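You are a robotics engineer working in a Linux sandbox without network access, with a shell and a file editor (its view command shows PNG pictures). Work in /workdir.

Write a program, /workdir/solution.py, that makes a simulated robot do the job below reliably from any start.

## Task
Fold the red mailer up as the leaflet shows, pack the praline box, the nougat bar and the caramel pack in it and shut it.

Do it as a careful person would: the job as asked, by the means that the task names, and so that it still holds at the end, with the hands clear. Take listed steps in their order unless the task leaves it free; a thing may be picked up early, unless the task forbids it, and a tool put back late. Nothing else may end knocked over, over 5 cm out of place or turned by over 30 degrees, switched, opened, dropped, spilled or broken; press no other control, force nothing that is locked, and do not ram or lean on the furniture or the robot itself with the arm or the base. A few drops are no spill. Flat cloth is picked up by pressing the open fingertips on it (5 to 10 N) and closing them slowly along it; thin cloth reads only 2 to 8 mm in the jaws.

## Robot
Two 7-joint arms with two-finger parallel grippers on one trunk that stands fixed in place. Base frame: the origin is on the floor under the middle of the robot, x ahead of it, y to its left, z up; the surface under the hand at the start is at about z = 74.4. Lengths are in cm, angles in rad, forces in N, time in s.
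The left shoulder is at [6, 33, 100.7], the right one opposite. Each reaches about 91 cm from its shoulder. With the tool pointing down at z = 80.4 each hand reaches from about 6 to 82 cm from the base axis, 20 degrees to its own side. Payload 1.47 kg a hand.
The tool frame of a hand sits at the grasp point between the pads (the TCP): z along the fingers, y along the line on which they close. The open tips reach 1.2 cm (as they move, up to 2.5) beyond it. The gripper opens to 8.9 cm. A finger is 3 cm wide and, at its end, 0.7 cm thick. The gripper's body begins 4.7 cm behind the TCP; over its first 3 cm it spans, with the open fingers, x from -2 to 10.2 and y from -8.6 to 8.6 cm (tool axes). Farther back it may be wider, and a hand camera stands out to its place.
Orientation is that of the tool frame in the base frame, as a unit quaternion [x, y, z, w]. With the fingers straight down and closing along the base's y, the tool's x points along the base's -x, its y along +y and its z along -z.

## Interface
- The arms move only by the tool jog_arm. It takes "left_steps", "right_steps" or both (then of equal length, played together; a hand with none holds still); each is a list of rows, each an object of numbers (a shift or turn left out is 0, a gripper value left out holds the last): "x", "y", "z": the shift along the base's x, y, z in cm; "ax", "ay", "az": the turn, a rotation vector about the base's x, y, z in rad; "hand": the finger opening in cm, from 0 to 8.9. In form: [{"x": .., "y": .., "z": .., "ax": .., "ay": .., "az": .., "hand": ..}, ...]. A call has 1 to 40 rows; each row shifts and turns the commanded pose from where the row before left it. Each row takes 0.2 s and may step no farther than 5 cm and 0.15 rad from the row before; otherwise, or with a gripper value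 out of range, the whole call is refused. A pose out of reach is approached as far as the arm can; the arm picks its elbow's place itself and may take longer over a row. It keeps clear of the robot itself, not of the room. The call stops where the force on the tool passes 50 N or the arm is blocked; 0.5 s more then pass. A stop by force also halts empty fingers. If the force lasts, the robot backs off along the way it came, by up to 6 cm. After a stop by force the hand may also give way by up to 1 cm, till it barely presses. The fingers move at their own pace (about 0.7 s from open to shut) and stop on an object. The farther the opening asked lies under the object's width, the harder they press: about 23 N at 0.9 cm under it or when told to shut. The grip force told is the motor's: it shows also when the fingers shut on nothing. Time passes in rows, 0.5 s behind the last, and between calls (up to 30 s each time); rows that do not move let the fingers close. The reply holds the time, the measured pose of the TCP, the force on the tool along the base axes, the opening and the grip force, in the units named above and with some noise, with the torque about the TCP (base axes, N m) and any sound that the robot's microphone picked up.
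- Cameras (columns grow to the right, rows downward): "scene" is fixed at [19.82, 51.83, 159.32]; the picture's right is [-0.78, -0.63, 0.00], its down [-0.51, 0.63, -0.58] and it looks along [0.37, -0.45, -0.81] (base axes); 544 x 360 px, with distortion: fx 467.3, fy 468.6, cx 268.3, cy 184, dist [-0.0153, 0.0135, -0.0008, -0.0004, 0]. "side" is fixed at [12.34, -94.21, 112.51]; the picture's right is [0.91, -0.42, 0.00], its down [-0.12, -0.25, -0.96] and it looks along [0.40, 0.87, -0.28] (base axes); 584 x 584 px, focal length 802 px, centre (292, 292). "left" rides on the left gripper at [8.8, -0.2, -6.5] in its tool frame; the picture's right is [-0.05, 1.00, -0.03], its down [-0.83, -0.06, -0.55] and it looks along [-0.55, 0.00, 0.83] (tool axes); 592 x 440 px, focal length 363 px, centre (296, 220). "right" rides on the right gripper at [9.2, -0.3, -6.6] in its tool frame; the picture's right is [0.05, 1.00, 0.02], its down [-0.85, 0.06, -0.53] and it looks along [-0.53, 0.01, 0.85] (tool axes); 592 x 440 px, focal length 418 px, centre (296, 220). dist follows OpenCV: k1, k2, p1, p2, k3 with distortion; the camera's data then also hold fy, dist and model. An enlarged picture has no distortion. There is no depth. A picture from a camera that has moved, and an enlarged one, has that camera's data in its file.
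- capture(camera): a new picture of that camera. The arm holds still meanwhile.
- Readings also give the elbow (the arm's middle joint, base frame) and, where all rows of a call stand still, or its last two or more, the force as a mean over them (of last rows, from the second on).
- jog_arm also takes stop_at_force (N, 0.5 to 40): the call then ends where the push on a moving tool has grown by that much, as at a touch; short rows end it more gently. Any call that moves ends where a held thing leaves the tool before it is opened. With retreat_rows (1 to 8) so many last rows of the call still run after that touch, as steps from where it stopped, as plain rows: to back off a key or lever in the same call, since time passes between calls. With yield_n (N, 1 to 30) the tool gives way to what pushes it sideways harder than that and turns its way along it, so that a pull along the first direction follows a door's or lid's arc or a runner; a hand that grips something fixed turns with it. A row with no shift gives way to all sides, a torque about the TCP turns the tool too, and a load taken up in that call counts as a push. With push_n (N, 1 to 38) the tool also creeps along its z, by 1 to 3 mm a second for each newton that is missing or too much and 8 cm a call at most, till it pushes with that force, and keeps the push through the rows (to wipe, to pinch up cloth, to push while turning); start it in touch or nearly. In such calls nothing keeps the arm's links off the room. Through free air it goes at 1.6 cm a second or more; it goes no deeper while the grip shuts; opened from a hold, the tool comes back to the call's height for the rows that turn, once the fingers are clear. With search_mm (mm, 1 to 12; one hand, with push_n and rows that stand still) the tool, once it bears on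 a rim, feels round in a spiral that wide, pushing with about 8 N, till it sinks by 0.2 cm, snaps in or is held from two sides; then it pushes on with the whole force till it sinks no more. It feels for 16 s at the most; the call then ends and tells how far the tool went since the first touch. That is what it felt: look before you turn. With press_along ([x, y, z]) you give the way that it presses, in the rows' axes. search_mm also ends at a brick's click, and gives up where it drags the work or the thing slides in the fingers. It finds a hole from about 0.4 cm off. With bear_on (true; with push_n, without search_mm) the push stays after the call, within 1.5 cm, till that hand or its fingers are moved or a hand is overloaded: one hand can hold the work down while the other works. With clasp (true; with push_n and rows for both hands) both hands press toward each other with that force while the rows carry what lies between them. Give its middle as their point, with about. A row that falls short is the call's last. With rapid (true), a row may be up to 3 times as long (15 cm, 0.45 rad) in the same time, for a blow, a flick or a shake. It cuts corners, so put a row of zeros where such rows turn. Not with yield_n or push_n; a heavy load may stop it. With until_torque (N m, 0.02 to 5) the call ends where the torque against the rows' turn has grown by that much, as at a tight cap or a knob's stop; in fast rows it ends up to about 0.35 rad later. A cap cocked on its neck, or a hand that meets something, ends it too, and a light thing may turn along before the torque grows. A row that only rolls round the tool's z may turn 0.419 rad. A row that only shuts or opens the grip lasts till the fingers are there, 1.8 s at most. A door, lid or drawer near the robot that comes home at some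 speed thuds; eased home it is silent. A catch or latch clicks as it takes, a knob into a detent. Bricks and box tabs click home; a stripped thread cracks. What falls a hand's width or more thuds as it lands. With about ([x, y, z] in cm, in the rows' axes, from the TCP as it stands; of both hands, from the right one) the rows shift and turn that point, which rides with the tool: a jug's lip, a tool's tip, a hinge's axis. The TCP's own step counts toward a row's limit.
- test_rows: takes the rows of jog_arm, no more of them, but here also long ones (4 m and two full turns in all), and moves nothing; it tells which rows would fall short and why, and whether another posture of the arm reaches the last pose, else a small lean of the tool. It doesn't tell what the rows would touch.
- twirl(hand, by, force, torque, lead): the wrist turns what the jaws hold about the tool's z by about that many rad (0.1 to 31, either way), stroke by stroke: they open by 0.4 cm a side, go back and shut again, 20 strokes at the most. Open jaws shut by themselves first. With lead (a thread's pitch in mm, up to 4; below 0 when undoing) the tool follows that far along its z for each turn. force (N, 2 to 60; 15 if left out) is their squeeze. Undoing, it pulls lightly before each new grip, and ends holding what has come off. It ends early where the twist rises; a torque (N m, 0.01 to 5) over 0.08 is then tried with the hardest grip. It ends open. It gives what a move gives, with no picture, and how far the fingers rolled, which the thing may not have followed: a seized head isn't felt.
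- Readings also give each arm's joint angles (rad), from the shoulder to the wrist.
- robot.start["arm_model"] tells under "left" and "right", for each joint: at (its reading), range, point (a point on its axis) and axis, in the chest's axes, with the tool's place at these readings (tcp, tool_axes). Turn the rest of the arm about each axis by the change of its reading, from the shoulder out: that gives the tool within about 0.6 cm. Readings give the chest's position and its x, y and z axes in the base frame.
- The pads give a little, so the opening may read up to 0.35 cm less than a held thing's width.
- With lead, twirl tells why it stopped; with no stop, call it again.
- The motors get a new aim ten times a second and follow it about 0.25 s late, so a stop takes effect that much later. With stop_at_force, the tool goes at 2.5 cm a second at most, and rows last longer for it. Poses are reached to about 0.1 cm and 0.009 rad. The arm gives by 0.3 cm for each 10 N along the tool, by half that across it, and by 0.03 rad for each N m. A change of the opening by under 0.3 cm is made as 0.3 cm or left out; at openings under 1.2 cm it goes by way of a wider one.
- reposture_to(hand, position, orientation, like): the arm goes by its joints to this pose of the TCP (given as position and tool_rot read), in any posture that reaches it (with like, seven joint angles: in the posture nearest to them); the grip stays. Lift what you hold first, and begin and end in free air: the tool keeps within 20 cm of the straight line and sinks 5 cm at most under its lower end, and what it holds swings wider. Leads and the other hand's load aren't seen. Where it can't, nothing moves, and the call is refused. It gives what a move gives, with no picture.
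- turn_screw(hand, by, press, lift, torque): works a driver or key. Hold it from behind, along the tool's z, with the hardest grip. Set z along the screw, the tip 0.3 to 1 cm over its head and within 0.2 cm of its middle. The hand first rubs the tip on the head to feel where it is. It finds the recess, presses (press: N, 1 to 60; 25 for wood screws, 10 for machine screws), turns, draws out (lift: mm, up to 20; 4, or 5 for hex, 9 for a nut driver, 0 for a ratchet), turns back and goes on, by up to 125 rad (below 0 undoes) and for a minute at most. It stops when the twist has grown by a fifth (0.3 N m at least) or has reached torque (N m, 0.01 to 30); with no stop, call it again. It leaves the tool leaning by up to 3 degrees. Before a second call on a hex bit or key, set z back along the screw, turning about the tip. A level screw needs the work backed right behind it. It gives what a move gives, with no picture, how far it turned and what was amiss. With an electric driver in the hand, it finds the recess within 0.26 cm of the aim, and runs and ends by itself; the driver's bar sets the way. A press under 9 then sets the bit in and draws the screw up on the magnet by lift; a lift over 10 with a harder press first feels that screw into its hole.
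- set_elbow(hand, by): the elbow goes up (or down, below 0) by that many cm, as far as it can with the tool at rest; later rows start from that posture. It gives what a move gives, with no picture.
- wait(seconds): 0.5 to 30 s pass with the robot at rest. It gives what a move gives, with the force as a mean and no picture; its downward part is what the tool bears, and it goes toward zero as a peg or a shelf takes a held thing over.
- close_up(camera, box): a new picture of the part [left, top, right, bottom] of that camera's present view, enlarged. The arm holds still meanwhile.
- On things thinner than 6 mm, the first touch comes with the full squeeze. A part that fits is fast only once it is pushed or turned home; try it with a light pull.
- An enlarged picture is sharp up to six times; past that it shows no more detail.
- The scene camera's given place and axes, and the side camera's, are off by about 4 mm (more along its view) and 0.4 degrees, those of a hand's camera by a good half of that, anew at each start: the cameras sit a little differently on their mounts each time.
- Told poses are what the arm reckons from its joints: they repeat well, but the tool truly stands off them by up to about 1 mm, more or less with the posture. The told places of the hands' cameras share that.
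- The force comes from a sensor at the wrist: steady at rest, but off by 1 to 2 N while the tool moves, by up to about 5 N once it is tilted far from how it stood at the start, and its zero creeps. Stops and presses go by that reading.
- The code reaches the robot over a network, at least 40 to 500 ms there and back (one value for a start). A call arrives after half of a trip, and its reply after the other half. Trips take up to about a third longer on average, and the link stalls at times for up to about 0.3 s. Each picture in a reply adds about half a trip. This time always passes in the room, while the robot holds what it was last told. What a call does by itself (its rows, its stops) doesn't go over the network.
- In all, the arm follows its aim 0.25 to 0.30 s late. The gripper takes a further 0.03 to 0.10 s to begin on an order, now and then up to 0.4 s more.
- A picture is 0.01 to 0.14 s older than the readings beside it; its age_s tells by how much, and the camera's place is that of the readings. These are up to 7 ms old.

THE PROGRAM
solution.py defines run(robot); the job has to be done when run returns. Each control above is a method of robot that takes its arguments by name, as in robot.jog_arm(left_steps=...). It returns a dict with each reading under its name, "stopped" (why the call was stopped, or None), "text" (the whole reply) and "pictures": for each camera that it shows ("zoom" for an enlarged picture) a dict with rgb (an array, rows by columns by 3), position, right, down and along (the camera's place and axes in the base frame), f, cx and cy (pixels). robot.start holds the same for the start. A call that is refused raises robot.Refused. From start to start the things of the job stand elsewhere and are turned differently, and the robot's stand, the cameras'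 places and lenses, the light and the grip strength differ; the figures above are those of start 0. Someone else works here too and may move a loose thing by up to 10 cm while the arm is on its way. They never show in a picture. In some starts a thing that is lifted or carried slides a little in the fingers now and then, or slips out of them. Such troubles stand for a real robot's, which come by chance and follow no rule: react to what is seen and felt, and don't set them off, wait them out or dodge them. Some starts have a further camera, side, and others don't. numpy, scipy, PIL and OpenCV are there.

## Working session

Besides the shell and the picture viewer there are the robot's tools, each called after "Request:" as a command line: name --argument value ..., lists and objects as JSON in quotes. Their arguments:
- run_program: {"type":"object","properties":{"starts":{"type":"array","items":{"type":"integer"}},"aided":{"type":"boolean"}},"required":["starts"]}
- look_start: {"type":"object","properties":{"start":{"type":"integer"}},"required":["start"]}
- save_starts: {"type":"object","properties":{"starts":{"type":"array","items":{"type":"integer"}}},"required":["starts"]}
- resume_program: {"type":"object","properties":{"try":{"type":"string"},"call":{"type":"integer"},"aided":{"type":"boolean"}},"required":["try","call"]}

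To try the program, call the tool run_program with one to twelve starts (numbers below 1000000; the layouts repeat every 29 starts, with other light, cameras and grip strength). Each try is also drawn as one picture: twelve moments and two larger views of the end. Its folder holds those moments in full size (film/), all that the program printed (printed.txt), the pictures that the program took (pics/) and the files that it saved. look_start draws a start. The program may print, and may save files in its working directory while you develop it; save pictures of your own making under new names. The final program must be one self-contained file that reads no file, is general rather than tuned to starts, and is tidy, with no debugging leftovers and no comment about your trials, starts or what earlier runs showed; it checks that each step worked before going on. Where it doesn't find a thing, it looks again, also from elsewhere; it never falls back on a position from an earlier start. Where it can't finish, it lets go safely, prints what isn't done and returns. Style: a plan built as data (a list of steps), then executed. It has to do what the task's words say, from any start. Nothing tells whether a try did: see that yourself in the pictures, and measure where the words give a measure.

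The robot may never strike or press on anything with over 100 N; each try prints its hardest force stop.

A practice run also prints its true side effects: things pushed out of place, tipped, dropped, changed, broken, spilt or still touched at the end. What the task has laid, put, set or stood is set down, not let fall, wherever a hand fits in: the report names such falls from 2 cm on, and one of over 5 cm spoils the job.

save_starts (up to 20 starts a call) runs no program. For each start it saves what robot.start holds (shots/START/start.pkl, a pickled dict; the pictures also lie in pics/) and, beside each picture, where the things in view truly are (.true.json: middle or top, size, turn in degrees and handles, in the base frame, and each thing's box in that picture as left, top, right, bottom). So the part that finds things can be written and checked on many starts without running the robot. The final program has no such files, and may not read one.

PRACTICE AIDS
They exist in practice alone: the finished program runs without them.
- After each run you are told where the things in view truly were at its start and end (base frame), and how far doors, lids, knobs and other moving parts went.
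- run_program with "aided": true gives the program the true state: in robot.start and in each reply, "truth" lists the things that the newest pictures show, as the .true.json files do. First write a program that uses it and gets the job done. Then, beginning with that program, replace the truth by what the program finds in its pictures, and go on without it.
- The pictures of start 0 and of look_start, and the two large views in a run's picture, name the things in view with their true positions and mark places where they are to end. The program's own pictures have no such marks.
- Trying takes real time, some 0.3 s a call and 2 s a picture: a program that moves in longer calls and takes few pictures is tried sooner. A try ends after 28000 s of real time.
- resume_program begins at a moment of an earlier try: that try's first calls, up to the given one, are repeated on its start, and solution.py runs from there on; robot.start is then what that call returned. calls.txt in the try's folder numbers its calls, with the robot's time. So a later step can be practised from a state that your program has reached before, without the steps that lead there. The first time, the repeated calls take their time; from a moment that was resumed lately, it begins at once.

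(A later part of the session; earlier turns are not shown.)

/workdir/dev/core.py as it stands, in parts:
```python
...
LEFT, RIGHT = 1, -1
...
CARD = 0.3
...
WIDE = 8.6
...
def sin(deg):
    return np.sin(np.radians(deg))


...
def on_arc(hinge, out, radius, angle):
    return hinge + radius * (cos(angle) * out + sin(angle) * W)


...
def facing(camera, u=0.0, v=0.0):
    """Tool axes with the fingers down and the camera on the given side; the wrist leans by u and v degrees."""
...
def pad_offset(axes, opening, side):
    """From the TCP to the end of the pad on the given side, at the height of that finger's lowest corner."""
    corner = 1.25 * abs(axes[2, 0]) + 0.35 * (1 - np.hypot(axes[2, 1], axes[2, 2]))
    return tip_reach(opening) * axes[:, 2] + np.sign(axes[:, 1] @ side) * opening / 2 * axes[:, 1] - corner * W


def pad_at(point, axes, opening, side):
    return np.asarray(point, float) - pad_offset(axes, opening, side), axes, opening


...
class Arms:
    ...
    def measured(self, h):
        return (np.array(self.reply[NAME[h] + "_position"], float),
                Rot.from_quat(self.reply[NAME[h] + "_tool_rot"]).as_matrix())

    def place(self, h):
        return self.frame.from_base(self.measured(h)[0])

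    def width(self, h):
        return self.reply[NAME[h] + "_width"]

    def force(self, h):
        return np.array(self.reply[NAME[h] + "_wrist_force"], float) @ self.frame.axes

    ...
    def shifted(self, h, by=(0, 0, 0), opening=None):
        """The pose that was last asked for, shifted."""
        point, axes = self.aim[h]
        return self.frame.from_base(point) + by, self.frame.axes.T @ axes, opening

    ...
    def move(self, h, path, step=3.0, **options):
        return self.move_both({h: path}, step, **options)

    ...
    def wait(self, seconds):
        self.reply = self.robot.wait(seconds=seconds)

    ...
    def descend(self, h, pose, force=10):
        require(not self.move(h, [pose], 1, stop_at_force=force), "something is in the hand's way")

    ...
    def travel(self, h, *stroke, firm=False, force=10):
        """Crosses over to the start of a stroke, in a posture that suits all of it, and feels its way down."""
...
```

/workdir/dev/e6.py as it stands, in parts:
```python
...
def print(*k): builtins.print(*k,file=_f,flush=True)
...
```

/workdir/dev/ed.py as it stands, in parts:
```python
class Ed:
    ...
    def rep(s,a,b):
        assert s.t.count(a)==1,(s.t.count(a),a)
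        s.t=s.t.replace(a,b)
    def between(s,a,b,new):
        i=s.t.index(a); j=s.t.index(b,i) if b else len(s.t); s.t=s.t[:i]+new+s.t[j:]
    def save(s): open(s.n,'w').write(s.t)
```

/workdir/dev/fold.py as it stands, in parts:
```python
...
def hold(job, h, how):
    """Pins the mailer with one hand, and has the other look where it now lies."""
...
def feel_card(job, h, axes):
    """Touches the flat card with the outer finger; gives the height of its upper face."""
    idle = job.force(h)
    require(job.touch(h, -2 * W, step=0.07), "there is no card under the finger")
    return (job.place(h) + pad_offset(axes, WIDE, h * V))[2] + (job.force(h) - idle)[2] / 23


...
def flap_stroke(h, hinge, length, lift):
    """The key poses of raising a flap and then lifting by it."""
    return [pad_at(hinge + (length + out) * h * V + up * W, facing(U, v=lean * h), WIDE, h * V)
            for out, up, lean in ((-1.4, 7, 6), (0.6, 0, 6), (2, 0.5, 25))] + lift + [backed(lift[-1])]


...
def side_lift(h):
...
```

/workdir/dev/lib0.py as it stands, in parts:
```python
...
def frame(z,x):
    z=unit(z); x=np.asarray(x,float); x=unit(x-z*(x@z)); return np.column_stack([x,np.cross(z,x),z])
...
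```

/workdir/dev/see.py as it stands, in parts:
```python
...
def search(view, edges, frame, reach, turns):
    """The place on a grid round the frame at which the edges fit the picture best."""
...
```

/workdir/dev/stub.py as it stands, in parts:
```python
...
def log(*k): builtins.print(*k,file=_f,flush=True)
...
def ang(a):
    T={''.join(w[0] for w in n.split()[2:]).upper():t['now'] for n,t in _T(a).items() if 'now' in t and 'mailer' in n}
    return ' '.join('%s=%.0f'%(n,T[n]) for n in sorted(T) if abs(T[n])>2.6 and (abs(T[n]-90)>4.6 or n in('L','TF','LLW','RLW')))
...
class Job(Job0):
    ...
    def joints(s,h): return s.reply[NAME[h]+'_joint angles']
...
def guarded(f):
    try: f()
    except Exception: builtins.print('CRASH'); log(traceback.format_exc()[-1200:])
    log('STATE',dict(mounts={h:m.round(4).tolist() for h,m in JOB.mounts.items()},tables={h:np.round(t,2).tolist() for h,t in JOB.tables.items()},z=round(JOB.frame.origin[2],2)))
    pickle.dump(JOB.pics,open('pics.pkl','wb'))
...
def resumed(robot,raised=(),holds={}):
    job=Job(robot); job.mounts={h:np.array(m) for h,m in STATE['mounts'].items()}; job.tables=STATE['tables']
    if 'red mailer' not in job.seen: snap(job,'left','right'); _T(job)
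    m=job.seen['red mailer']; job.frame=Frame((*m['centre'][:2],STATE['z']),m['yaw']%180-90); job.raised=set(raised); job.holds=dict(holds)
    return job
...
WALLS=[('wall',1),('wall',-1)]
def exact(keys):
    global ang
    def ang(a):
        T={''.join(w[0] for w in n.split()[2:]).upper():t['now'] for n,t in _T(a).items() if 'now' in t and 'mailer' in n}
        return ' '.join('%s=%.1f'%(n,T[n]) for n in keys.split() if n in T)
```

```bash
cd /workdir; cat > /tmp/takes2.py <<'E'
import glob,re
for d in sorted(glob.glob('/workdir/runs/0[789]*')):
    try: t=open(d+'/log.txt').read()
    except: continue
    if d.split('/')[-1][:3] not in('078','082','090'): continue
    o=[]
    for sec in re.findall(r'== raise the \w+ side.*?(?=\n==|\Z)',t,re.S):
        name=''.join(w[0] for w in sec.split('\n')[0].split()[3:5])
        for a in re.findall(r'level.*?taken.*?\n',sec,re.S)[:1]:
            F=lambda l:[float(x) for x in re.search(r'F\[(.*?)\]',l).group(1).split()]
            L=[l for l in a.split('\n') if 'F[' in l]
            b=[l for l in L if 'bite' in l]
            w=float(re.search(r'taken.*? w(\S+)',a).group(1))
            o.append('%s %s lev %s Fz %.1f b0 %s bN %s %s'%(name,'Y' if .12<w<.8 else 'n',L[0].split()[1],F(L[0])[2],F(b[0])[1:],b[-1].split()[1],F(b[-1])[1:]))
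    print(d.split('/')[-1],' | '.join(o))
E
python3 /tmp/takes2.py
```

```text
078_start38 ls Y lev 0.35 Fz 2.0 b0 [8.8, -0.2] bN 0.20 [8.8, -0.2] | rs Y lev 0.36 Fz 0.5 b0 [-1.8, 0.6] bN 0.67 [-7.4, 1.6]
078_start39 ls Y lev 0.30 Fz 2.0 b0 [5.9, -0.1] bN 0.30 [7.8, -0.1] | rs Y lev 0.39 Fz 0.4 b0 [-2.1, -0.2] bN 0.57 [-7.0, 1.2]
078_start58 ls Y lev 0.34 Fz 1.3 b0 [3.6, 0.1] bN 0.46 [7.0, -0.2] | rs Y lev 0.35 Fz 0.4 b0 [-2.7, -0.1] bN 0.53 [-7.0, 0.4]
078_start59 ls Y lev 0.37 Fz 0.2 b0 [2.1, -0.4] bN 0.57 [9.5, 0.0] | rs Y lev 0.34 Fz 0.2 b0 [-2.7, -0.2] bN 0.53 [-7.9, 0.1]
078_start60 ls Y lev 0.38 Fz 0.4 b0 [0.4, 0.2] bN 0.69 [7.9, 0.4] | rs Y lev 0.34 Fz 1.5 b0 [-4.3, 0.4] bN 0.51 [-7.5, 0.4]
078_start62 ls Y lev 0.38 Fz -0.1 b0 [2.7, -0.2] bN 0.53 [6.4, 0.1] | rs Y lev 0.30 Fz 1.8 b0 [-2.8, 0.1] bN 0.60 [-7.7, 1.9]
078_start63 ls n lev 0.38 Fz 2.8 b0 [2.8, 1.3] bN 0.52 [6.9, -0.3] | ls Y lev 0.40 Fz 1.9 b0 [3.0, 0.0] bN 0.51 [6.4, 0.1] | rs Y lev 0.36 Fz 0.0 b0 [-0.6, 0.3] bN 0.68 [-6.6, 1.8]
078_start65 ls Y lev 0.36 Fz 0.5 b0 [1.7, 1.1] bN 0.60 [7.8, -0.3] | rs Y lev 0.38 Fz 0.3 b0 [-0.8, 0.9] bN 0.76 [-7.3, 2.6]
078_start67 ls Y lev 0.37 Fz 0.2 b0 [3.2, 0.1] bN 0.49 [8.4, 0.2] | rs n lev 0.41 Fz 0.3 b0 [-0.6, 2.6] bN 1.45 [-1.9, 3.3]
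078_start70 ls Y lev 0.32 Fz 1.7 b0 [3.9, 0.1] bN 0.44 [8.2, -0.1] | rs Y lev 0.36 Fz 1.2 b0 [-3.0, 0.5] bN 0.51 [-6.9, 0.5]
082_start61 ls Y lev 0.36 Fz 1.2 b0 [2.2, -0.2] bN 0.56 [8.3, 0.2] | rs Y lev 0.53 Fz 1.9 b0 [-2.9, -0.2] bN 0.67 [-7.4, 0.2]
082_start64 ls Y lev 0.40 Fz 0.8 b0 [2.5, 0.0] bN 0.54 [7.1, -0.1] | rs Y lev 0.39 Fz 0.3 b0 [-2.6, 0.9] bN 0.69 [-7.8, 1.0]
082_start66 ls Y lev 0.34 Fz -0.2 b0 [2.1, 0.2] bN 0.57 [6.4, 0.0] | rs Y lev 0.33 Fz 0.3 b0 [-1.2, 0.1] bN 0.71 [-7.6, 1.5]
082_start68 ls Y lev 0.38 Fz 1.9 b0 [8.0, 0.2] bN 0.20 [8.0, 0.2] | rs Y lev 0.27 Fz 1.8 b0 [-1.5, 2.4] bN 0.77 [-6.5, 2.8]
082_start69 ls Y lev 0.39 Fz 1.8 b0 [2.2, -0.2] bN 0.56 [6.9, 0.0] | rs Y lev 0.36 Fz 0.4 b0 [-2.8, 0.7] bN 0.62 [-8.1, 1.9]
082_start71 ls Y lev 0.42 Fz 0.3 b0 [2.3, 1.0] bN 0.56 [6.9, 0.4] | rs Y lev 0.37 Fz 2.0 b0 [-1.6, 1.6] bN 0.69 [-7.4, 2.0]
082_start72 ls Y lev 0.37 Fz 0.4 b0 [4.2, -0.2] bN 0.42 [7.0, -0.1] | rs Y lev 0.32 Fz 1.3 b0 [-1.2, -0.1] bN 0.63 [-7.1, 2.7]
082_start88 ls Y lev 0.31 Fz 0.4 b0 [1.8, -0.3] bN 0.59 [7.8, -0.5] | rs Y lev 0.32 Fz 0.7 b0 [-2.0, -0.1] bN 0.58 [-7.5, 0.7]
082_start91 ls Y lev 0.39 Fz 1.3 b0 [1.8, -0.5] bN 0.59 [6.5, -0.2] | rs Y lev 0.41 Fz 0.6 b0 [-2.2, 0.1] bN 0.56 [-6.7, 1.5]
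082_start94 ls Y lev 0.36 Fz 0.6 b0 [3.7, 0.8] bN 0.46 [7.5, 0.2] | rs n lev 0.36 Fz 0.0 b0 [-1.8, 0.2] bN 1.32 [-1.6, 2.9]
082_start96 ls Y lev 0.36 Fz 0.4 b0 [3.1, 0.2] bN 0.50 [7.4, 0.0] | rs Y lev 0.33 Fz 0.5 b0 [-1.0, 1.1] bN 0.81 [-6.9, 1.5]
082_start99 ls Y lev 0.35 Fz 1.5 b0 [3.9, -0.1] bN 0.44 [8.6, 0.1] | rs Y lev 0.41 Fz 0.1 b0 [-2.8, -0.1] bN 0.52 [-6.7, 1.7]
090_start101 ls Y lev 0.36 Fz 0.1 b0 [3.1, -0.1] bN 0.50 [6.9, 0.2] | rs n lev 0.39 Fz 0.2 b0 [-0.9, 2.2] bN 1.23 [-3.3, 5.7]
090_start66 ls Y lev 0.35 Fz 1.2 b0 [2.8, -0.5] bN 0.52 [6.5, -0.4] | rs Y lev 0.30 Fz 3.3 b0 [-2.9, -0.1] bN 0.51 [-6.5, -0.2]
090_start68 ls Y lev 0.36 Fz 0.3 b0 [6.7, 0.0] bN 0.20 [6.7, 0.0] | rs Y lev 0.33 Fz 0.7 b0 [-0.3, 1.4] bN 0.70 [-6.4, 1.4]
090_start87 ls Y lev 0.36 Fz -0.3 b0 [3.3, -0.4] bN 0.49 [7.9, -0.5] | rs Y lev 0.32 Fz 1.5 b0 [-2.0, -0.2] bN 0.58 [-7.7, 0.1]
090_start89 ls Y lev 0.38 Fz 2.2 b0 [4.6, -0.6] bN 0.39 [6.9, -0.4] | rs Y lev 0.30 Fz 1.4 b0 [-2.8, 0.0] bN 0.60 [-6.8, 1.4]
090_start90 ls Y lev 0.43 Fz -0.2 b0 [3.8, 0.5] bN 0.45 [7.5, -0.2] | rs Y lev 0.41 Fz 0.6 b0 [-0.5, 1.0] bN 0.81 [-6.4, 1.0]
090_start92 ls n lev 0.38 Fz 3.4 b0 [2.9, -0.1] bN 0.59 [7.4, 0.1] | ls n lev 0.37 Fz 3.5 b0 [1.3, 1.9] bN 0.63 [7.0, 0.1] | rs Y lev 0.33 Fz 0.1 b0 [-2.4, 0.0] bN 0.55 [-7.2, 2.0]
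090_start93 ls Y lev 0.44 Fz -0.1 b0 [3.3, 0.1] bN 0.49 [7.7, 0.1] | rs Y lev 0.38 Fz 0.3 b0 [-2.4, -0.4] bN 0.55 [-6.5, 1.1]
090_start95 ls Y lev 0.42 Fz 0.4 b0 [2.0, 1.3] bN 0.65 [6.8, 0.1] | rs Y lev 0.45 Fz 0.9 b0 [-3.6, 0.2] bN 0.59 [-6.8, 1.5]
090_start97 ls Y lev 0.39 Fz 0.4 b0 [3.6, 0.5] bN 0.46 [8.4, 0.2] | rs Y lev 0.35 Fz 3.4 b0 [-2.3, 0.7] bN 0.55 [-6.7, 1.1]
090_start98 ls Y lev 0.32 Fz 0.9 b0 [1.4, 1.7] bN 0.72 [7.1, 0.1] | rs Y lev 0.39 Fz -0.4 b0 [-3.3, 0.9] bN 0.49 [-6.8, 1.6]
090_start99 ls Y lev 0.38 Fz 0.3 b0 [2.3, -0.3] bN 0.56 [10.7, -0.1] | rs Y lev 0.43 Fz 0.3 b0 [-2.6, 0.1] bN 0.54 [-7.7, 1.4]
```

```bash
cd /workdir; cat dev/rs dev/e12.py dev/ed.py; grep -c "tuck is not inside" runs/0[789]*/log.txt | grep -v ":0"; grep -l "== shut the lid" runs/0[789]*/log.txt | wc -l; grep -h "joints" runs/078_start63/log.txt | head -2 | cut -c1-170; grep -h -A12 "== raise the left side" runs/078_start63/log.txt | cut -c1-100 | head -14
```

```text
#!/bin/bash
# dev/rs 071_start41 e9.py
cd /workdir; dev/mk $2; grep -h "^STATE" runs/$1/log.txt | sed 's/^STATE /STATE=/' >> solution.py
def hold_beside_lid(job, h): press_on(job, h, vec(0, 10.05 * h, RIM), 22, 8, 5)
def run(robot):
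    def f():
        job=resumed(robot,WALLS+[('side',1),('side',-1)],{LEFT:hold_wall}); h=RIGHT
        def s(n):
            park(job,h); snap(job,'right'); _T(job); log(' ',n,[(job.frame.from_base(t['centre']).round(1).tolist(),t['yaw'],t['tilt']) for t in map(job.seen.get,('praline box','nougat bar','caramel pack')) if t])
        for d in (3.3,-3.8):
            park(job,LEFT)
            job.travel(h, tips_at((-1.2,-d/2,RIM), facing(-U, u=-10), 0)); job.touch(h,-4*W,1.5); job.move(h,[job.shifted(h,vec(0,b,-.15)) for b in(0,0,d)],.4); st(job,'x',h); s('shifted')
            execute(job,PLAN[-2:-1]); s('tidied')
        execute(job,PLAN[-1:])
    guarded(f)
class Ed:
    def __init__(s,n): s.n='/workdir/dev/%s.py'%n; s.t=open(s.n).read()
    def rep(s,a,b):
        assert s.t.count(a)==1,(s.t.count(a),a)
        s.t=s.t.replace(a,b)
    def between(s,a,b,new):
        i=s.t.index(a); j=s.t.index(b,i) if b else len(s.t); s.t=s.t[:i]+new+s.t[j:]
    def save(s): open(s.n,'w').write(s.t)
runs/090_start68/log.txt:1
47
  joints [-0.424, 0.188, 0.208, 2.276, 0.079, 0.733, -0.548] [0.885, 0.714, 0.066, 1.787, 0.271, 0.302, 2.52] [-0.01 18.12  8.74] [-0.03 -3.72  2.78]
== raise the left side wall 174 421
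  look left 1.00  [ 0.1 -0.   0.2] 1/0 BW=59 FW=66 LBE=74 RBE=74
  level 0.38 l F[-0.7 -1.   2.8] w8.60 [ 0.1 -0.   0.2] 1/0 BW=59 FW=66 LBE=74 RBE=74
  bite 0.20 l F[0.4 2.8 1.3] w8.63 [ 0.1 -0.   0.2] 1/0 BW=59 FW=66 LBE=74 RBE=74
  bite 0.52 l F[ 1.   6.9 -0.3] w8.72 [ 0.1 -0.   0.2] 1/0 BW=59 FW=66 LBE=74 RBE=74
  top l F[ 0.4  0.1 -0.2] w8.56 [ 0.1 -0.   0.2] 1/0 BW=59 FW=66 LBE=74 RBE=74
  taken l F[ 0.1 -0.2 -0.6] w0.00 [ 0.1 -0.   0.2] 1/0 BW=59 FW=66 LBE=74 RBE=74
  level 0.38 l F[-0.  -0.9  2.8] w8.63 [ 0.1 -0.   0.2] 1/0 BW=59 FW=66 LBE=74 RBE=74
  bite 0.20 l F[0.4 3.  0.6] w8.68 [ 0.1 -0.   0.2] 1/0 BW=59 FW=66 LBE=74 RBE=74
  bite 0.61 l F[1.9 7.9 0. ] w8.76 [ 0.1 -0.   0.2] 1/0 BW=59 FW=66 LBE=74 RBE=74
  top l F[ 0.1  0.1 -0.1] w8.60 [ 0.1 -0.   0.2] 1/0 BW=59 FW=66 LBE=74 RBE=74
  taken l F[-0.4 -0.4 -0.5] w0.00 [ 0.1 -0.   0.2] 1/0 BW=59 FW=66 LBE=74 RBE=74
  level 0.37 l F[-0.6 -0.3  3. ] w8.63 [ 0.1 -0.   0.2] 1/0 BW=59 FW=66 LBE=74 RBE=74
--
```

```bash
cd /workdir; cat > dev/e13.py <<'E'
def probe(job,h,hinge,length,push,lean=6,keep=0.4,k=23,verbose=False,du=0):
    axes,out=facing(U,v=lean*h),h*V
    def at(radius,angle=0.,up=0.): return pad_at(on_arc(hinge,out,radius,angle)+up*W+du*U,axes,WIDE,out)
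    def s(n):
        p=job.place(h)+pad_offset(job.frame.axes.T@job.measured(h)[1],job.width(h),out)
        a=job.shifted(h)[0]+pad_offset(axes,WIDE,out)
        log('  ',n,'aim %.2f %.2f at %.2f %.2f'%(*a[1:],*p[1:]),(job.force(h)-idle).round(1),job.width(h),ang(job))
    job.descend(h,at(length-1.4,up=.9)); idle=job.force(h)
    level=feel_card(job,h,axes); hinge=hinge+(level-CARD)*W
    if verbose: s('felt %.2f'%level)
    job.move(h,[at(length-1.4,up=.6),at(length+.6,up=.6),at(length+.6),at(length+.6)],1)
    if verbose: s('level')
    hinge=hinge+max(0,(job.force(h)-idle)[2]-keep)/k*W
    bite=.2
    for _ in range(4):
        job.move(h,[at(length-bite)],.3); felt=(job.force(h)-idle)@out
        if verbose or felt>push-.7: s('bite %.2f'%bite)
        if felt>push-.7: break
        bite+=(push+.3-felt)/14
    arc=[at(length-bite+.3*bite*sin(t),t) for t in(.5,1,2,4,7,10)]
    if verbose:
        for p in arc: job.move(h,[p],.7); s('arc')
    else: job.move(h,arc,.7); s('arc')
    job.move(h,[at(length+1,10),at(length+1,up=3),at(length-1.4,up=3)],1)
def run(robot):
    def f():
        job=resumed(robot,WALLS,{RIGHT:hold_base}); h=LEFT; exact('LIW LWT LOW')
        hold(job,-h,hold_base); lift,relax=side_lift(h)
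        job.travel(h,*flap_stroke(h,16.92*h*V,6.73,lift+relax))
        log(job.joints(h))
        for kw in(dict(verbose=True),dict(keep=9,verbose=True),dict(lean=12,verbose=True),dict(lean=18,verbose=True)):
            log(kw); probe(job,h,16.92*h*V,6.73,7,**kw)
    guarded(f)
E
dev/rs 090_start92 e13.py
```

```text
(no output)
```

Request:
resume_program --try "090_start92" --call 174 --aided true

```text
start 92: the program ran to its end; ended at 546 s after 59 calls; force stops 0; side effects: sweets box is still touched; picture: runs/091_start92/film.png
truly, at the start (base frame, cm): red mailer middle [44.7, 23.1, 73.3], turned -105.0 degrees; praline box middle [59.1, -11.1, 74.0], turned -81.0 degrees; red mailer inside top [45.1, 23.0, 73.4], turned -105.0 degrees; nougat bar middle [67.8, -13.1, 73.9], turned -107.0 degrees; caramel pack middle [41.7, -13.4, 73.9], turned -79.0 degrees; red mailer right inner wall middle [39.5, 3.5, 73.3], turned to 0.0 degrees (shut 90.0, open 0.0); red mailer right outer wall middle [41.5, 10.7, 73.3], turned to -0.0 degrees (shut 90.0, open 0.0); red mailer front wall middle [35.7, 25.5, 73.3], turned to 0.0 degrees (shut 90.0, open 0.0); red mailer right front ear middle [32.8, 14.2, 73.3], turned to -0.0 degrees (shut 90.0, open 0.0); red mailer right wall top middle [40.5, 7.1, 73.3], turned to 0.0 degrees (shut 90.0, open 0.0); red mailer back wall middle [53.8, 20.7, 73.3], turned to -0.0 degrees (shut 90.0, open 0.0); red mailer right back ear middle [50.7, 9.5, 73.3], turned to 0.0 degrees (shut 90.0, open 0.0); red mailer left outer wall middle [48.0, 35.5, 73.3], turned to -0.0 degrees (shut 90.0, open 0.0); red mailer left front ear middle [38.8, 36.7, 73.3], turned to -0.0 degrees (shut 90.0, open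 0.0); red mailer left back ear middle [56.6, 32.0, 73.3], turned to 0.0 degrees (shut 90.0, open 0.0); red mailer lid middle [62.7, 18.4, 73.3], turned to -0.0 degrees (shut 90.0, open 0.0)
truly, at the end (base frame, cm): red mailer middle [44.9, 23.8, 73.3], turned -105.0 degrees; praline box middle [59.1, -11.1, 74.0], turned -81.0 degrees; red mailer inside top [45.3, 23.7, 73.4], turned -105.0 degrees; nougat bar middle [67.8, -13.1, 73.9], turned -107.0 degrees; caramel pack middle [41.7, -13.4, 73.9], turned -79.0 degrees; red mailer left inner wall middle [50.2, 43.4, 73.3], turned to 0.0 degrees (shut 90.0, open 0.0); red mailer left wall top middle [49.2, 39.8, 73.3], turned to -0.0 degrees (shut 90.0, open 0.0); red mailer right front ear middle [38.0, 16.5, 77.4], turned to 93.5 degrees (shut 90.0, open 0.0); red mailer left outer wall middle [48.3, 36.1, 73.3], turned to 0.0 degrees (shut 90.0, open 0.0); red mailer front wall middle [37.9, 25.7, 76.4], turned to 67.2 degrees (shut 90.0, open 0.0); red mailer right back ear middle [47.6, 12.9, 77.4], turned to 73.6 degrees (shut 90.0, open 0.0); red mailer back wall middle [52.4, 21.7, 76.2], turned to 57.9 degrees (shut 90.0, open 0.0); red mailer right outer wall middle [41.5, 11.4, 73.3], turned to -0.0 degrees (shut 90.0, open 0.0); red mailer left back ear middle [52.7, 31.7, 77.4], turned to 74.9 degrees (shut 90.0, open 0.0); red mailer left front ear middle [42.6, 33.5, 77.4], turned to 94.0 degrees (shut 90.0, open 0.0); red mailer right wall top middle [40.5, 7.8, 73.3], turned to 0.8 degrees (shut 90.0, open 0.0)
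truly, parts that move: red mailer right inner wall turns from 90 (shut) to 0 (open) degrees: 0 at the start, 0 to 1 on the way, 0.9 at the end; red mailer right outer wall turns from 90 (shut) to 0 (open) degrees: -0 at the start, -5.7 to 2.7 on the way, -0 at the end; red mailer front wall turns from 90 (shut) to 0 (open) degrees: 0 at the start, 0 to 132.7 on the way, 67.2 at the end; red mailer right front ear turns from 90 (shut) to 0 (open) degrees: -0 at the start, -0 to 157.2 on the way, 93.5 at the end; red mailer right wall top turns from 90 (shut) to 0 (open) degrees: 0 at the start, 0 to 1.3 on the way, 0.8 at the end; red mailer back wall turns from 90 (shut) to 0 (open) degrees: -0 at the start, -0.1 to 132.3 on the way, 57.9 at the end; red mailer right back ear turns from 90 (shut) to 0 (open) degrees: 0 at the start, -3.4 to 153.4 on the way, 73.6 at the end; red mailer left outer wall turns from 90 (shut) to 0 (open) degrees: -0 at the start, -0 to 1.6 on the way, 0 at the end
```

```bash
cd /workdir; cat runs/091*/log.txt | cut -c1-140
```

```text
  look left 1.00  [0.  0.  0.1] 0/0 
[-0.276, 0.182, 0.056, 2.276, 0.124, 0.738, -0.581]
{'verbose': True}
   felt 0.37 aim 22.23 0.31 at 22.23 0.33 [ 0.3 -0.6  1.2] 8.59 LIW=0.0 LWT=-0.0 LOW=0.0
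   level aim 24.25 0.07 at 24.36 0.16 [-0.1 -0.4  2.9] 8.65 LIW=0.0 LWT=-0.0 LOW=0.0
   bite 0.20 aim 23.45 0.18 at 23.58 0.18 [0.4 2.3 1. ] 8.68 LIW=0.0 LWT=-0.0 LOW=0.0
   bite 0.56 aim 23.09 0.18 at 23.53 0.21 [ 1.2  6.  -0.1] 8.71 LIW=0.0 LWT=0.1 LOW=0.0
   bite 0.65 aim 23.00 0.18 at 23.53 0.23 [ 0.7  7.5 -0.1] 8.77 LIW=0.1 LWT=0.1 LOW=0.0
   arc aim 23.00 0.23 at 23.52 0.34 [0.4 7.8 0.1] 8.77 LIW=0.6 LWT=0.6 LOW=0.0
   arc aim 23.01 0.28 at 23.52 0.35 [0.4 7.7 0.2] 8.77 LIW=0.6 LWT=0.6 LOW=0.0
   arc aim 23.01 0.39 at 23.53 0.42 [0.7 8.  0.3] 8.77 LIW=1.0 LWT=1.0 LOW=-0.0
   arc aim 23.00 0.60 at 23.51 0.67 [0.5 7.7 0.3] 8.77 LIW=2.0 LWT=1.9 LOW=-0.0
   arc aim 22.98 0.92 at 23.50 0.99 [1.2 6.8 0.5] 8.77 LIW=3.3 LWT=3.2 LOW=-0.0
   arc aim 22.94 1.24 at 23.43 1.34 [0.4 7.5 0.3] 8.77 LIW=4.7 LWT=4.6 LOW=-0.0
{'keep': 9, 'verbose': True}
   felt 0.40 aim 22.31 0.35 at 22.33 0.35 [ 0.1 -0.5  1.1] 8.65 LIW=0.0 LWT=-0.0 LOW=0.0
   level aim 24.25 0.10 at 24.31 0.17 [-0.8 -0.8  3.1] 8.65 LIW=0.0 LWT=-0.0 LOW=0.0
   bite 0.20 aim 23.45 0.10 at 23.57 0.20 [0.1 2.1 1.3] 8.68 LIW=0.0 LWT=-0.0 LOW=0.0
   bite 0.57 aim 23.08 0.10 at 23.57 0.24 [ 1.   6.8 -0.3] 8.77 LIW=0.1 LWT=0.1 LOW=0.0
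   arc aim 23.08 0.16 at 23.57 0.24 [ 1.1  6.9 -0.3] 8.77 LIW=0.1 LWT=0.1 LOW=0.0
   arc aim 23.08 0.21 at 23.55 0.34 [ 1.1  6.9 -0.1] 8.77 LIW=0.5 LWT=0.5 LOW=0.0
   arc aim 23.08 0.32 at 23.56 0.43 [1.2 6.8 0. ] 8.77 LIW=1.0 LWT=1.0 LOW=-0.0
   arc aim 23.08 0.53 at 23.54 0.62 [ 1.   6.9 -0.1] 8.77 LIW=1.8 LWT=1.8 LOW=-0.0
   arc aim 23.05 0.86 at 23.49 0.94 [1.4 7.1 0.2] 8.77 LIW=3.1 LWT=3.1 LOW=-0.0
   arc aim 23.02 1.18 at 23.44 1.29 [0.9 6.4 0.3] 8.77 LIW=4.5 LWT=4.4 LOW=-0.0
{'lean': 12, 'verbose': True}
   felt 0.38 aim 22.24 0.34 at 22.28 0.38 [ 0.5 -0.2  0.8] 8.65 LIW=0.0 LWT=-0.0 LOW=0.0
   level aim 24.25 0.08 at 24.40 0.29 [-0.4 -0.2  4.2] 8.68 LIW=0.0 LWT=-0.0 LOW=0.0
   bite 0.20 aim 23.45 0.24 at 23.54 0.36 [0.1 0.8 2.7] 8.65 LIW=0.0 LWT=-0.0 LOW=0.0
   bite 0.67 aim 22.98 0.24 at 23.18 0.33 [-0.4  3.4  1.7] 8.71 LIW=0.0 LWT=-0.0 LOW=0.0
   bite 0.95 aim 22.70 0.24 at 22.80 0.36 [-0.6  2.1  3.6] 8.68 LIW=0.0 LWT=-0.0 LOW=0.0
   bite 1.32 aim 22.33 0.24 at 22.45 0.36 [-0.2  1.9  3.4] 8.68 LIW=0.0 LWT=-0.0 LOW=0.0
   arc aim 21.95 0.29 at 21.95 0.39 [-0.1  1.4  2.1] 8.68 LIW=0.0 LWT=-0.0 LOW=0.0
   arc aim 21.96 0.33 at 21.94 0.36 [0.5 0.8 2.4] 8.65 LIW=0.0 LWT=-0.0 LOW=-0.0
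   arc aim 21.96 0.42 at 21.94 0.42 [ 0.5 -0.4  1.2] 8.65 LIW=0.0 LWT=-0.0 LOW=0.0
   arc aim 21.97 0.60 at 21.95 0.52 [0.3 0.2 0. ] 8.59 LIW=0.0 LWT=-0.0 LOW=0.0
   arc aim 21.97 0.86 at 21.95 0.78 [-0.2  0.   0.1] 8.59 LIW=0.0 LWT=-0.0 LOW=0.0
   arc aim 21.96 1.13 at 21.91 1.02 [-0.3  0.1  0. ] 8.59 LIW=0.0 LWT=-0.0 LOW=0.0
{'lean': 18, 'verbose': True}
   felt 0.45 aim 22.32 0.38 at 22.33 0.37 [-0.2 -0.6  1.6] 8.65 LIW=0.0 LWT=-0.0 LOW=0.0
   level aim 24.25 0.15 at 24.48 0.40 [-0.3  0.4  4.1] 8.68 LIW=0.0 LWT=-0.0 LOW=0.0
   bite 0.20 aim 23.45 0.31 at 23.63 0.47 [0.2 1.5 3.1] 8.68 LIW=0.0 LWT=-0.0 LOW=0.0
   bite 0.61 aim 23.04 0.31 at 23.26 0.46 [0.  1.5 2.6] 8.68 LIW=0.0 LWT=-0.0 LOW=0.0
   bite 1.03 aim 22.62 0.31 at 22.88 0.49 [0.4 1.5 2.5] 8.68 LIW=0.0 LWT=-0.0 LOW=0.0
   bite 1.45 aim 22.20 0.31 at 22.34 0.49 [-0.5  1.2  4.7] 8.68 LIW=-0.0 LWT=-0.0 LOW=0.0
   arc aim 21.77 0.36 at 21.92 0.44 [0.5 1.6 2.6] 8.68 LIW=0.0 LWT=-0.0 LOW=-0.0
   arc aim 21.78 0.40 at 21.81 0.43 [0.4 1.3 2.2] 8.68 LIW=0.0 LWT=-0.0 LOW=0.0
   arc aim 21.78 0.48 at 21.72 0.46 [0.5 0.4 0.8] 8.65 LIW=0.0 LWT=-0.0 LOW=0.0
   arc aim 21.79 0.65 at 21.70 0.56 [ 0.1 -0.1 -0.2] 8.59 LIW=0.0 LWT=-0.0 LOW=0.0
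   arc aim 21.80 0.91 at 21.73 0.79 [-0.1 -0.2 -0.4] 8.59 LIW=0.0 LWT=-0.0 LOW=0.0
   arc aim 21.79 1.17 at 21.69 1.10 [ 0.1 -0.2 -0.3] 8.59 LIW=0.0 LWT=-0.0 LOW=0.0
STATE {'mounts': {1: [-0.1068, 0.2405, 0.227, -0.0024, -0.0017, 0.0011], -1: [-0.0621, 0.0691, 0.0634, -0.0003, 0.0029, -0.0007]}, 'tables':
```

```bash
cd /workdir; python3 - <<'E'
import sys; sys.path.insert(0,'dev')
from ed import Ed
e=Ed('e13')
e.rep("verbose=False,du=0","verbose=False,du=0,cuts=(6,8,10,12,14,16,18),ease=.3")
e.between("    arc=[at(","def run","""    arc=[at(length-bite+ease*bite*sin(t),t) for t in(.5,1,2,4,7,10,*range(15,71,5))]
    for a,b in zip((0,)+cuts,cuts): job.move(h,arc[a:b],.7); s('arc %d'%b)
    job.move(h,[at(length+1,t) for t in np.linspace(70,15,5)],1.5); job.wait(4)
    job.move(h,[at(length+1,up=6),at(length-1.4,up=6),at(length-1.4,up=3)],1)
""")
e.rep("(dict(verbose=True),dict(keep=9,verbose=True),dict(lean=12,verbose=True),dict(lean=18,verbose=True))","(dict(),)")
e.save()
E
dev/rs 090_start92 e13.py
```

```text
(no output)
```

Request:
resume_program --try "090_start92" --call 174 --aided true

```text
start 92: the program ran to its end; ended at 494 s after 21 calls; force stops 0; side effects: sweets box is still touched; picture: runs/092_start92/film.png
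truly, at the start (base frame, cm): red mailer middle [44.7, 23.1, 73.3], turned -105.0 degrees; praline box middle [59.1, -11.1, 74.0], turned -81.0 degrees; red mailer inside top [45.1, 23.0, 73.4], turned -105.0 degrees; nougat bar middle [67.8, -13.1, 73.9], turned -107.0 degrees; caramel pack middle [41.7, -13.4, 73.9], turned -79.0 degrees; red mailer right inner wall middle [39.5, 3.5, 73.3], turned to 0.0 degrees (shut 90.0, open 0.0); red mailer right outer wall middle [41.5, 10.7, 73.3], turned to -0.0 degrees (shut 90.0, open 0.0); red mailer front wall middle [35.7, 25.5, 73.3], turned to 0.0 degrees (shut 90.0, open 0.0); red mailer right front ear middle [32.8, 14.2, 73.3], turned to -0.0 degrees (shut 90.0, open 0.0); red mailer right wall top middle [40.5, 7.1, 73.3], turned to 0.0 degrees (shut 90.0, open 0.0); red mailer back wall middle [53.8, 20.7, 73.3], turned to -0.0 degrees (shut 90.0, open 0.0); red mailer right back ear middle [50.7, 9.5, 73.3], turned to 0.0 degrees (shut 90.0, open 0.0); red mailer left outer wall middle [48.0, 35.5, 73.3], turned to -0.0 degrees (shut 90.0, open 0.0); red mailer left front ear middle [38.8, 36.7, 73.3], turned to -0.0 degrees (shut 90.0, open 0.0); red mailer left back ear middle [56.6, 32.0, 73.3], turned to 0.0 degrees (shut 90.0, open 0.0); red mailer lid middle [62.7, 18.4, 73.3], turned to -0.0 degrees (shut 90.0, open 0.0)
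truly, at the end (base frame, cm): red mailer middle [44.9, 23.8, 73.3], turned -105.0 degrees; praline box middle [59.1, -11.1, 74.0], turned -81.0 degrees; red mailer inside top [45.3, 23.7, 73.4], turned -105.0 degrees; nougat bar middle [67.8, -13.1, 73.9], turned -107.0 degrees; caramel pack middle [41.7, -13.4, 73.9], turned -79.0 degrees; red mailer left wall top middle [49.3, 39.8, 73.3], turned to -0.1 degrees (shut 90.0, open 0.0); red mailer left inner wall middle [50.2, 43.4, 73.3], turned to 0.1 degrees (shut 90.0, open 0.0); red mailer left outer wall middle [48.3, 36.1, 73.3], turned to 0.1 degrees (shut 90.0, open 0.0); red mailer right front ear middle [38.0, 16.5, 77.4], turned to 93.5 degrees (shut 90.0, open 0.0); red mailer front wall middle [37.9, 25.7, 76.4], turned to 67.2 degrees (shut 90.0, open 0.0); red mailer right back ear middle [47.6, 12.9, 77.4], turned to 73.6 degrees (shut 90.0, open 0.0); red mailer back wall middle [52.4, 21.7, 76.2], turned to 57.9 degrees (shut 90.0, open 0.0); red mailer right outer wall middle [41.5, 11.4, 73.3], turned to -0.0 degrees (shut 90.0, open 0.0); red mailer left back ear middle [52.7, 31.7, 77.4], turned to 74.9 degrees (shut 90.0, open 0.0); red mailer left front ear middle [42.6, 33.5, 77.4], turned to 94.0 degrees (shut 90.0, open 0.0); red mailer right wall top middle [40.5, 7.8, 73.3], turned to 0.8 degrees (shut 90.0, open 0.0)
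truly, parts that move: red mailer right inner wall turns from 90 (shut) to 0 (open) degrees: 0 at the start, 0 to 0.9 on the way, 0.9 at the end; red mailer right outer wall turns from 90 (shut) to 0 (open) degrees: -0 at the start, -0 to -0 on the way, -0 at the end; red mailer front wall turns from 90 (shut) to 0 (open) degrees: 0 at the start, 0 to 67.2 on the way, 67.2 at the end; red mailer right front ear turns from 90 (shut) to 0 (open) degrees: -0 at the start, -0 to 93.6 on the way, 93.5 at the end; red mailer right wall top turns from 90 (shut) to 0 (open) degrees: 0 at the start, 0 to 0.8 on the way, 0.8 at the end; red mailer back wall turns from 90 (shut) to 0 (open) degrees: -0 at the start, -0 to 57.9 on the way, 57.9 at the end; red mailer right back ear turns from 90 (shut) to 0 (open) degrees: 0 at the start, 0 to 73.6 on the way, 73.6 at the end; red mailer left outer wall turns from 90 (shut) to 0 (open) degrees: -0 at the start, -0 to 0.2 on the way, 0.1 at the end
```

```bash
cd /workdir; cat runs/092*/log.txt | cut -c1-120 | grep -v STATE
```

```text
  look left 1.00  [0.  0.  0.1] 0/0 
[-0.278, 0.188, 0.056, 2.271, 0.126, 0.742, -0.586]
{}
   bite 0.40 aim 23.25 0.15 at 23.52 0.21 [ 1.1  6.5 -0.2] 8.71 LIW=0.1 LWT=0.1 LOW=0.0
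   arc 6 aim 23.17 1.26 at 23.42 1.32 [0.1 5.3 0.4] 8.71 LIW=4.3 LWT=4.3 LOW=0.2
   arc 8 aim 22.91 2.33 at 22.72 2.27 [-0.1  0.9 -0.2] 8.59 LIW=0.1 LWT=-0.1 LOW=0.1
   arc 10 aim 22.45 3.35 at 22.35 3.26 [ 0.4  0.1 -0.2] 8.59 LIW=0.1 LWT=-0.1 LOW=0.1
   arc 12 aim 21.83 4.27 at 21.68 4.28 [-0.  -0.2  0.1] 8.59 LIW=0.1 LWT=-0.1 LOW=0.1
   arc 14 aim 21.05 5.07 at 20.90 5.02 [ 0.   0.3 -0.2] 8.59 LIW=0.1 LWT=-0.1 LOW=0.1
   arc 16 aim 20.14 5.72 at 20.05 5.65 [0.2 0.4 0. ] 8.59 LIW=0.1 LWT=-0.1 LOW=0.1
   arc 18 aim 19.12 6.21 at 19.03 6.12 [-0.1  0.1 -0.1] 8.59 LIW=0.1 LWT=-0.1 LOW=0.1
```

```bash
cd /workdir; ls runs/092_start92/pics runs/092_start92/film | head -30; python3 - <<'E'
from PIL import Image
import glob
a=Image.open(sorted(glob.glob('/workdir/runs/092_start92/pics/*left.png'))[-1])
fs=sorted(glob.glob('/workdir/runs/092_start92/film/*.png'))
b=Image.open(fs[6]); print(b.size)
b=b.resize((int(b.width*440/b.height),440))
im=Image.new('RGB',(a.width+b.width,440)); im.paste(a,(0,0)); im.paste(b,(a.width,0)); im.save('/tmp/v1.png')
E
```

```text
runs/092_start92/film:
00_450s.png
01_450s.png
02_450s.png
03_475s.png
04_475s.png
05_475s.png
06_475s.png
07_475s.png
08_475s.png
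09_494s.png
10_494s.png
11_494s.png

runs/092_start92/pics:
217_left.json
217_left.png
220_left.json
220_left.png
(640, 400)
```

View /tmp/v1.png

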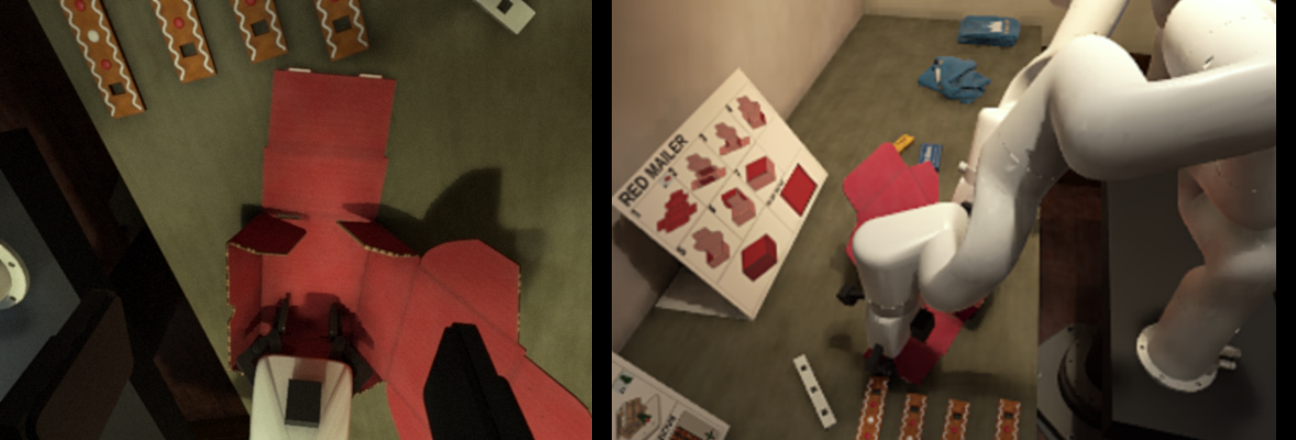

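```bash
cd /workdir; for r in 078_start67 082_start94 090_start101; do grep -A12 "== raise the right side" runs/$r/log.txt | grep -E "level|bite|top" | head -6 | cut -c1-110; done; for r in 090_start97 082_start72 082_start64; do grep -A12 "== raise the front" runs/$r/log.txt | grep -E "level|bite|top" | head -5 | cut -c1-110; done
python3 - <<'E'
import sys; sys.path.insert(0,'dev')
from ed import Ed
e=Ed('e13')
e.between("        for kw in","    guarded","""        out=h*V
        for lean in (6,3):
          axes=facing(U,v=lean*h)
          for u,v in ((0,22.2),(0,23.8),(0,24.0),(0,24.25),(8,22)):
            job.move(h,[pad_at((u,v,1.2),axes,WIDE,out)]*3,1); idle=job.force(h); r=[]
            for w in ((.45,.35,.25,.15) if (u,v)==(0,22.2) else (.25,.15,.05,-.05)):
                job.move(h,[pad_at((u,v,w),axes,WIDE,out)]*3,.3)
                p=job.place(h)+pad_offset(job.frame.axes.T@job.measured(h)[1],job.width(h),out)
                r.append('%.2f:%.2f %.1fN'%(w,p[2],(job.force(h)-idle)[2]))
            log(lean,u,v,'%.2f'%p[1],*r,sep=' | ')
            job.move(h,[pad_at((u,v,1.2),axes,WIDE,out)],1)
""")
e.n='/workdir/dev/e14.py'; e.save()
E
dev/rs 090_start92 e14.py
```

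```text
   ! 243 reposture_to ['stops so far: 1, the hardest at 55 N'] [] [0.5, -0.3, 0.1] [-0.2, 0.1, -0.2] [([44.3, 
   ! 244 jog_arm ['stops so far: 1, the hardest at 55 N'] ['l'] [0.5, -0.2, 0.2] [-0.3, 0.0, 0.0] [([44.3, 25.
   ! 245 jog_arm ['stops so far: 1, the hardest at 55 N'] ['l'] [0.6, -0.2, -0.2] [-0.1, 0.1, -0.1] [([44.3, 2
   ! 246 jog_arm ['stops so far: 1, the hardest at 55 N'] ['l'] [0.4, -0.4, 0.6] [-0.3, 0.0, 0.0] [([44.3, 25.
   ! 247 jog_arm ['stops so far: 1, the hardest at 55 N'] ['l'] [-10.9, -0.7, 30.1] [-0.2, 0.1, 0.0] [([44.3, 
   ! 248 jog_arm ['stops so far: 1, the hardest at 55 N'] ['l'] [-0.1, -0.4, 26.4] [-0.3, 0.1, 0.0] [([44.3, 2
  level 0.36 r F[0.3 0.1 0. ] w8.64 [ 0.1 -0.   0.1] -0/0 
  bite 0.20 r F[ 0.8 -1.8  0.2] w8.67 [ 0.1 -0.   0.1] -0/0 
  bite 0.60 r F[ 0.1 -2.4  3.7] w8.70 [ 0.1 -0.   0.1] -0/0 
  bite 0.95 r F[ 0.3 -2.1  3.4] w8.70 [ 0.1 -0.   0.1] -0/0 
  bite 1.32 r F[ 0.2 -1.6  2.9] w8.70 [ 0.1 -0.   0.1] -0/0 
  top r F[-0.1  0.2  0.2] w8.64 [ 0.1 -0.   0.1] -0/0 
  level 0.39 r F[-0.2  0.4  0.2] w8.56 [-0.1 -0.   0.1] -1/0 
  bite 0.20 r F[-1.3 -0.9  2.2] w8.59 [-0.1 -0.   0.1] -1/0 
  bite 0.66 r F[-0.5 -3.2  4.8] w8.68 [-0.1 -0.   0.1] -1/0 
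  bite 0.95 r F[ 0.1 -3.4  5.7] w8.71 [-0.1 -0.   0.1] -1/0 
  bite 1.23 r F[-0.3 -3.3  5.7] w8.71 [-0.1 -0.   0.1] -1/0 
  top r F[-0.2  0.   0. ] w8.56 [-0.1 -0.   0.1] -1/0 
  level 0.37 r F[0.  0.2 0.2] w8.61 [0.  0.1 0.2] 0/0 
  bite 0.20 r F[-0.1 -1.   3.7] w8.67 [0.  0.1 0.2] 0/0 
  bite 0.51 r F[ 0.2 -2.3  4. ] w8.70 [0.  0.1 0.2] 0/0 
  bite 0.72 r F[-0.2 -2.7  5. ] w8.77 [0.  0.1 0.2] 0/0 
  bite 0.91 r F[ 0.4 -2.2  4.2] w8.70 [0.  0.1 0.2] 0/0 
  level 0.38 r F[0.1 0.1 0. ] w8.60 [0.1 0.2 0.1] -0/0 
  bite 0.20 r F[-0.1 -0.6  0.4] w8.60 [0.1 0.2 0.1] -0/0 
  bite 0.54 r F[-0.2 -1.6  4.3] w8.67 [0.1 0.2 0.1] -0/0 
  bite 0.80 r F[-0.2 -2.8  5.3] w8.72 [0.1 0.2 0.1] -0/0 
  bite 0.98 r F[-0.5 -2.5  4.9] w8.72 [0.1 0.2 0.1] -0/0 
  level 0.38 r F[ 0.5 -0.2  0.4] w8.61 [0.1 0.  0.1] -0/0 
  bite 0.20 r F[-0.1 -1.9  2.8] w8.65 [0.1 0.  0.1] -0/0 
  bite 0.44 r F[ 0.4 -3.1  3.9] w8.68 [0.1 0.  0.1] -0/0 
  bite 0.60 r F[ 0.5 -3.4  4.4] w8.68 [0.1 0.  0.1] -0/0 
  bite 0.74 r F[ 0.4 -3.2  4.4] w8.68 [0.1 0.  0.1] -0/0 
```

Request:
resume_program --try "090_start92" --call 174 --aided true

```text
start 92: the program ran to its end; ended at 471 s after 11 calls; force stops 0; side effects: sweets box is still touched; sweets box left inner is still touched; picture: runs/093_start92/film.png
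truly, at the start (base frame, cm): red mailer middle [44.7, 23.1, 73.3], turned -105.0 degrees; praline box middle [59.1, -11.1, 74.0], turned -81.0 degrees; red mailer inside top [45.1, 23.0, 73.4], turned -105.0 degrees; nougat bar middle [67.8, -13.1, 73.9], turned -107.0 degrees; caramel pack middle [41.7, -13.4, 73.9], turned -79.0 degrees; red mailer right inner wall middle [39.5, 3.5, 73.3], turned to 0.0 degrees (shut 90.0, open 0.0); red mailer right outer wall middle [41.5, 10.7, 73.3], turned to -0.0 degrees (shut 90.0, open 0.0); red mailer front wall middle [35.7, 25.5, 73.3], turned to 0.0 degrees (shut 90.0, open 0.0); red mailer right front ear middle [32.8, 14.2, 73.3], turned to -0.0 degrees (shut 90.0, open 0.0); red mailer right wall top middle [40.5, 7.1, 73.3], turned to 0.0 degrees (shut 90.0, open 0.0); red mailer back wall middle [53.8, 20.7, 73.3], turned to -0.0 degrees (shut 90.0, open 0.0); red mailer right back ear middle [50.7, 9.5, 73.3], turned to 0.0 degrees (shut 90.0, open 0.0); red mailer left outer wall middle [48.0, 35.5, 73.3], turned to -0.0 degrees (shut 90.0, open 0.0); red mailer left front ear middle [38.8, 36.7, 73.3], turned to -0.0 degrees (shut 90.0, open 0.0); red mailer left back ear middle [56.6, 32.0, 73.3], turned to 0.0 degrees (shut 90.0, open 0.0); red mailer lid middle [62.7, 18.4, 73.3], turned to -0.0 degrees (shut 90.0, open 0.0)
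truly, at the end (base frame, cm): red mailer middle [44.9, 23.8, 73.3], turned -105.0 degrees; praline box middle [59.1, -11.1, 74.0], turned -81.0 degrees; red mailer inside top [45.3, 23.7, 73.4], turned -105.0 degrees; nougat bar middle [67.8, -13.1, 73.9], turned -107.0 degrees; caramel pack middle [41.7, -13.4, 73.9], turned -79.0 degrees; red mailer left wall top middle [49.3, 39.8, 73.3], turned to -0.0 degrees (shut 90.0, open 0.0); red mailer left inner wall middle [50.3, 43.4, 73.3], turned to 0.0 degrees (shut 90.0, open 0.0); red mailer left outer wall middle [48.3, 36.1, 73.3], turned to -0.0 degrees (shut 90.0, open 0.0); red mailer right front ear middle [38.0, 16.5, 77.4], turned to 93.6 degrees (shut 90.0, open 0.0); red mailer front wall middle [37.9, 25.7, 76.4], turned to 67.2 degrees (shut 90.0, open 0.0); red mailer right back ear middle [47.6, 12.9, 77.4], turned to 73.6 degrees (shut 90.0, open 0.0); red mailer back wall middle [52.3, 21.7, 76.2], turned to 57.9 degrees (shut 90.0, open 0.0); red mailer right outer wall middle [41.5, 11.4, 73.3], turned to -0.0 degrees (shut 90.0, open 0.0); red mailer left back ear middle [52.7, 31.7, 77.4], turned to 74.9 degrees (shut 90.0, open 0.0); red mailer left front ear middle [42.6, 33.5, 77.4], turned to 94.1 degrees (shut 90.0, open 0.0); red mailer right wall top middle [40.5, 7.8, 73.3], turned to 0.8 degrees (shut 90.0, open 0.0)
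truly, parts that move: red mailer right inner wall turns from 90 (shut) to 0 (open) degrees: 0 at the start, 0 to 0.9 on the way, 0.9 at the end; red mailer right outer wall turns from 90 (shut) to 0 (open) degrees: -0 at the start, -0 to -0 on the way, -0 at the end; red mailer front wall turns from 90 (shut) to 0 (open) degrees: 0 at the start, 0 to 67.2 on the way, 67.2 at the end; red mailer right front ear turns from 90 (shut) to 0 (open) degrees: -0 at the start, -0 to 93.6 on the way, 93.6 at the end; red mailer right wall top turns from 90 (shut) to 0 (open) degrees: 0 at the start, 0 to 0.8 on the way, 0.8 at the end; red mailer back wall turns from 90 (shut) to 0 (open) degrees: -0 at the start, -0 to 57.9 on the way, 57.9 at the end; red mailer right back ear turns from 90 (shut) to 0 (open) degrees: 0 at the start, 0 to 73.6 on the way, 73.6 at the end; red mailer left outer wall turns from 90 (shut) to 0 (open) degrees: -0 at the start, -0 to 0.1 on the way, -0 at the end
CRASH
```

```bash
cd /workdir; cat runs/093*/log.txt | cut -c1-120 | grep -v STATE
```

```text
  look left 1.00  [0.  0.  0.1] 0/0 
[-0.276, 0.183, 0.058, 2.276, 0.122, 0.735, -0.581]
Traceback (most recent call last):
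  File "solution.py", line 1447, in guarded
    try: f()
         ~^^
  File "solution.py", line 1504, in f
    log(lean,u,v,'%.2f'%p[1],*r,sep=' | ')
    ~~~^^^^^^^^^^^^^^^^^^^^^^^^^^^^^^^^^^^
TypeError: log() got an unexpected keyword argument 'sep'
```

```bash
cd /workdir; sed -i "s/,\*r,sep=' | ')/,' | '.join(r))/" dev/e14.py; dev/rs 090_start92 e14.py
```

```text
(no output)
```

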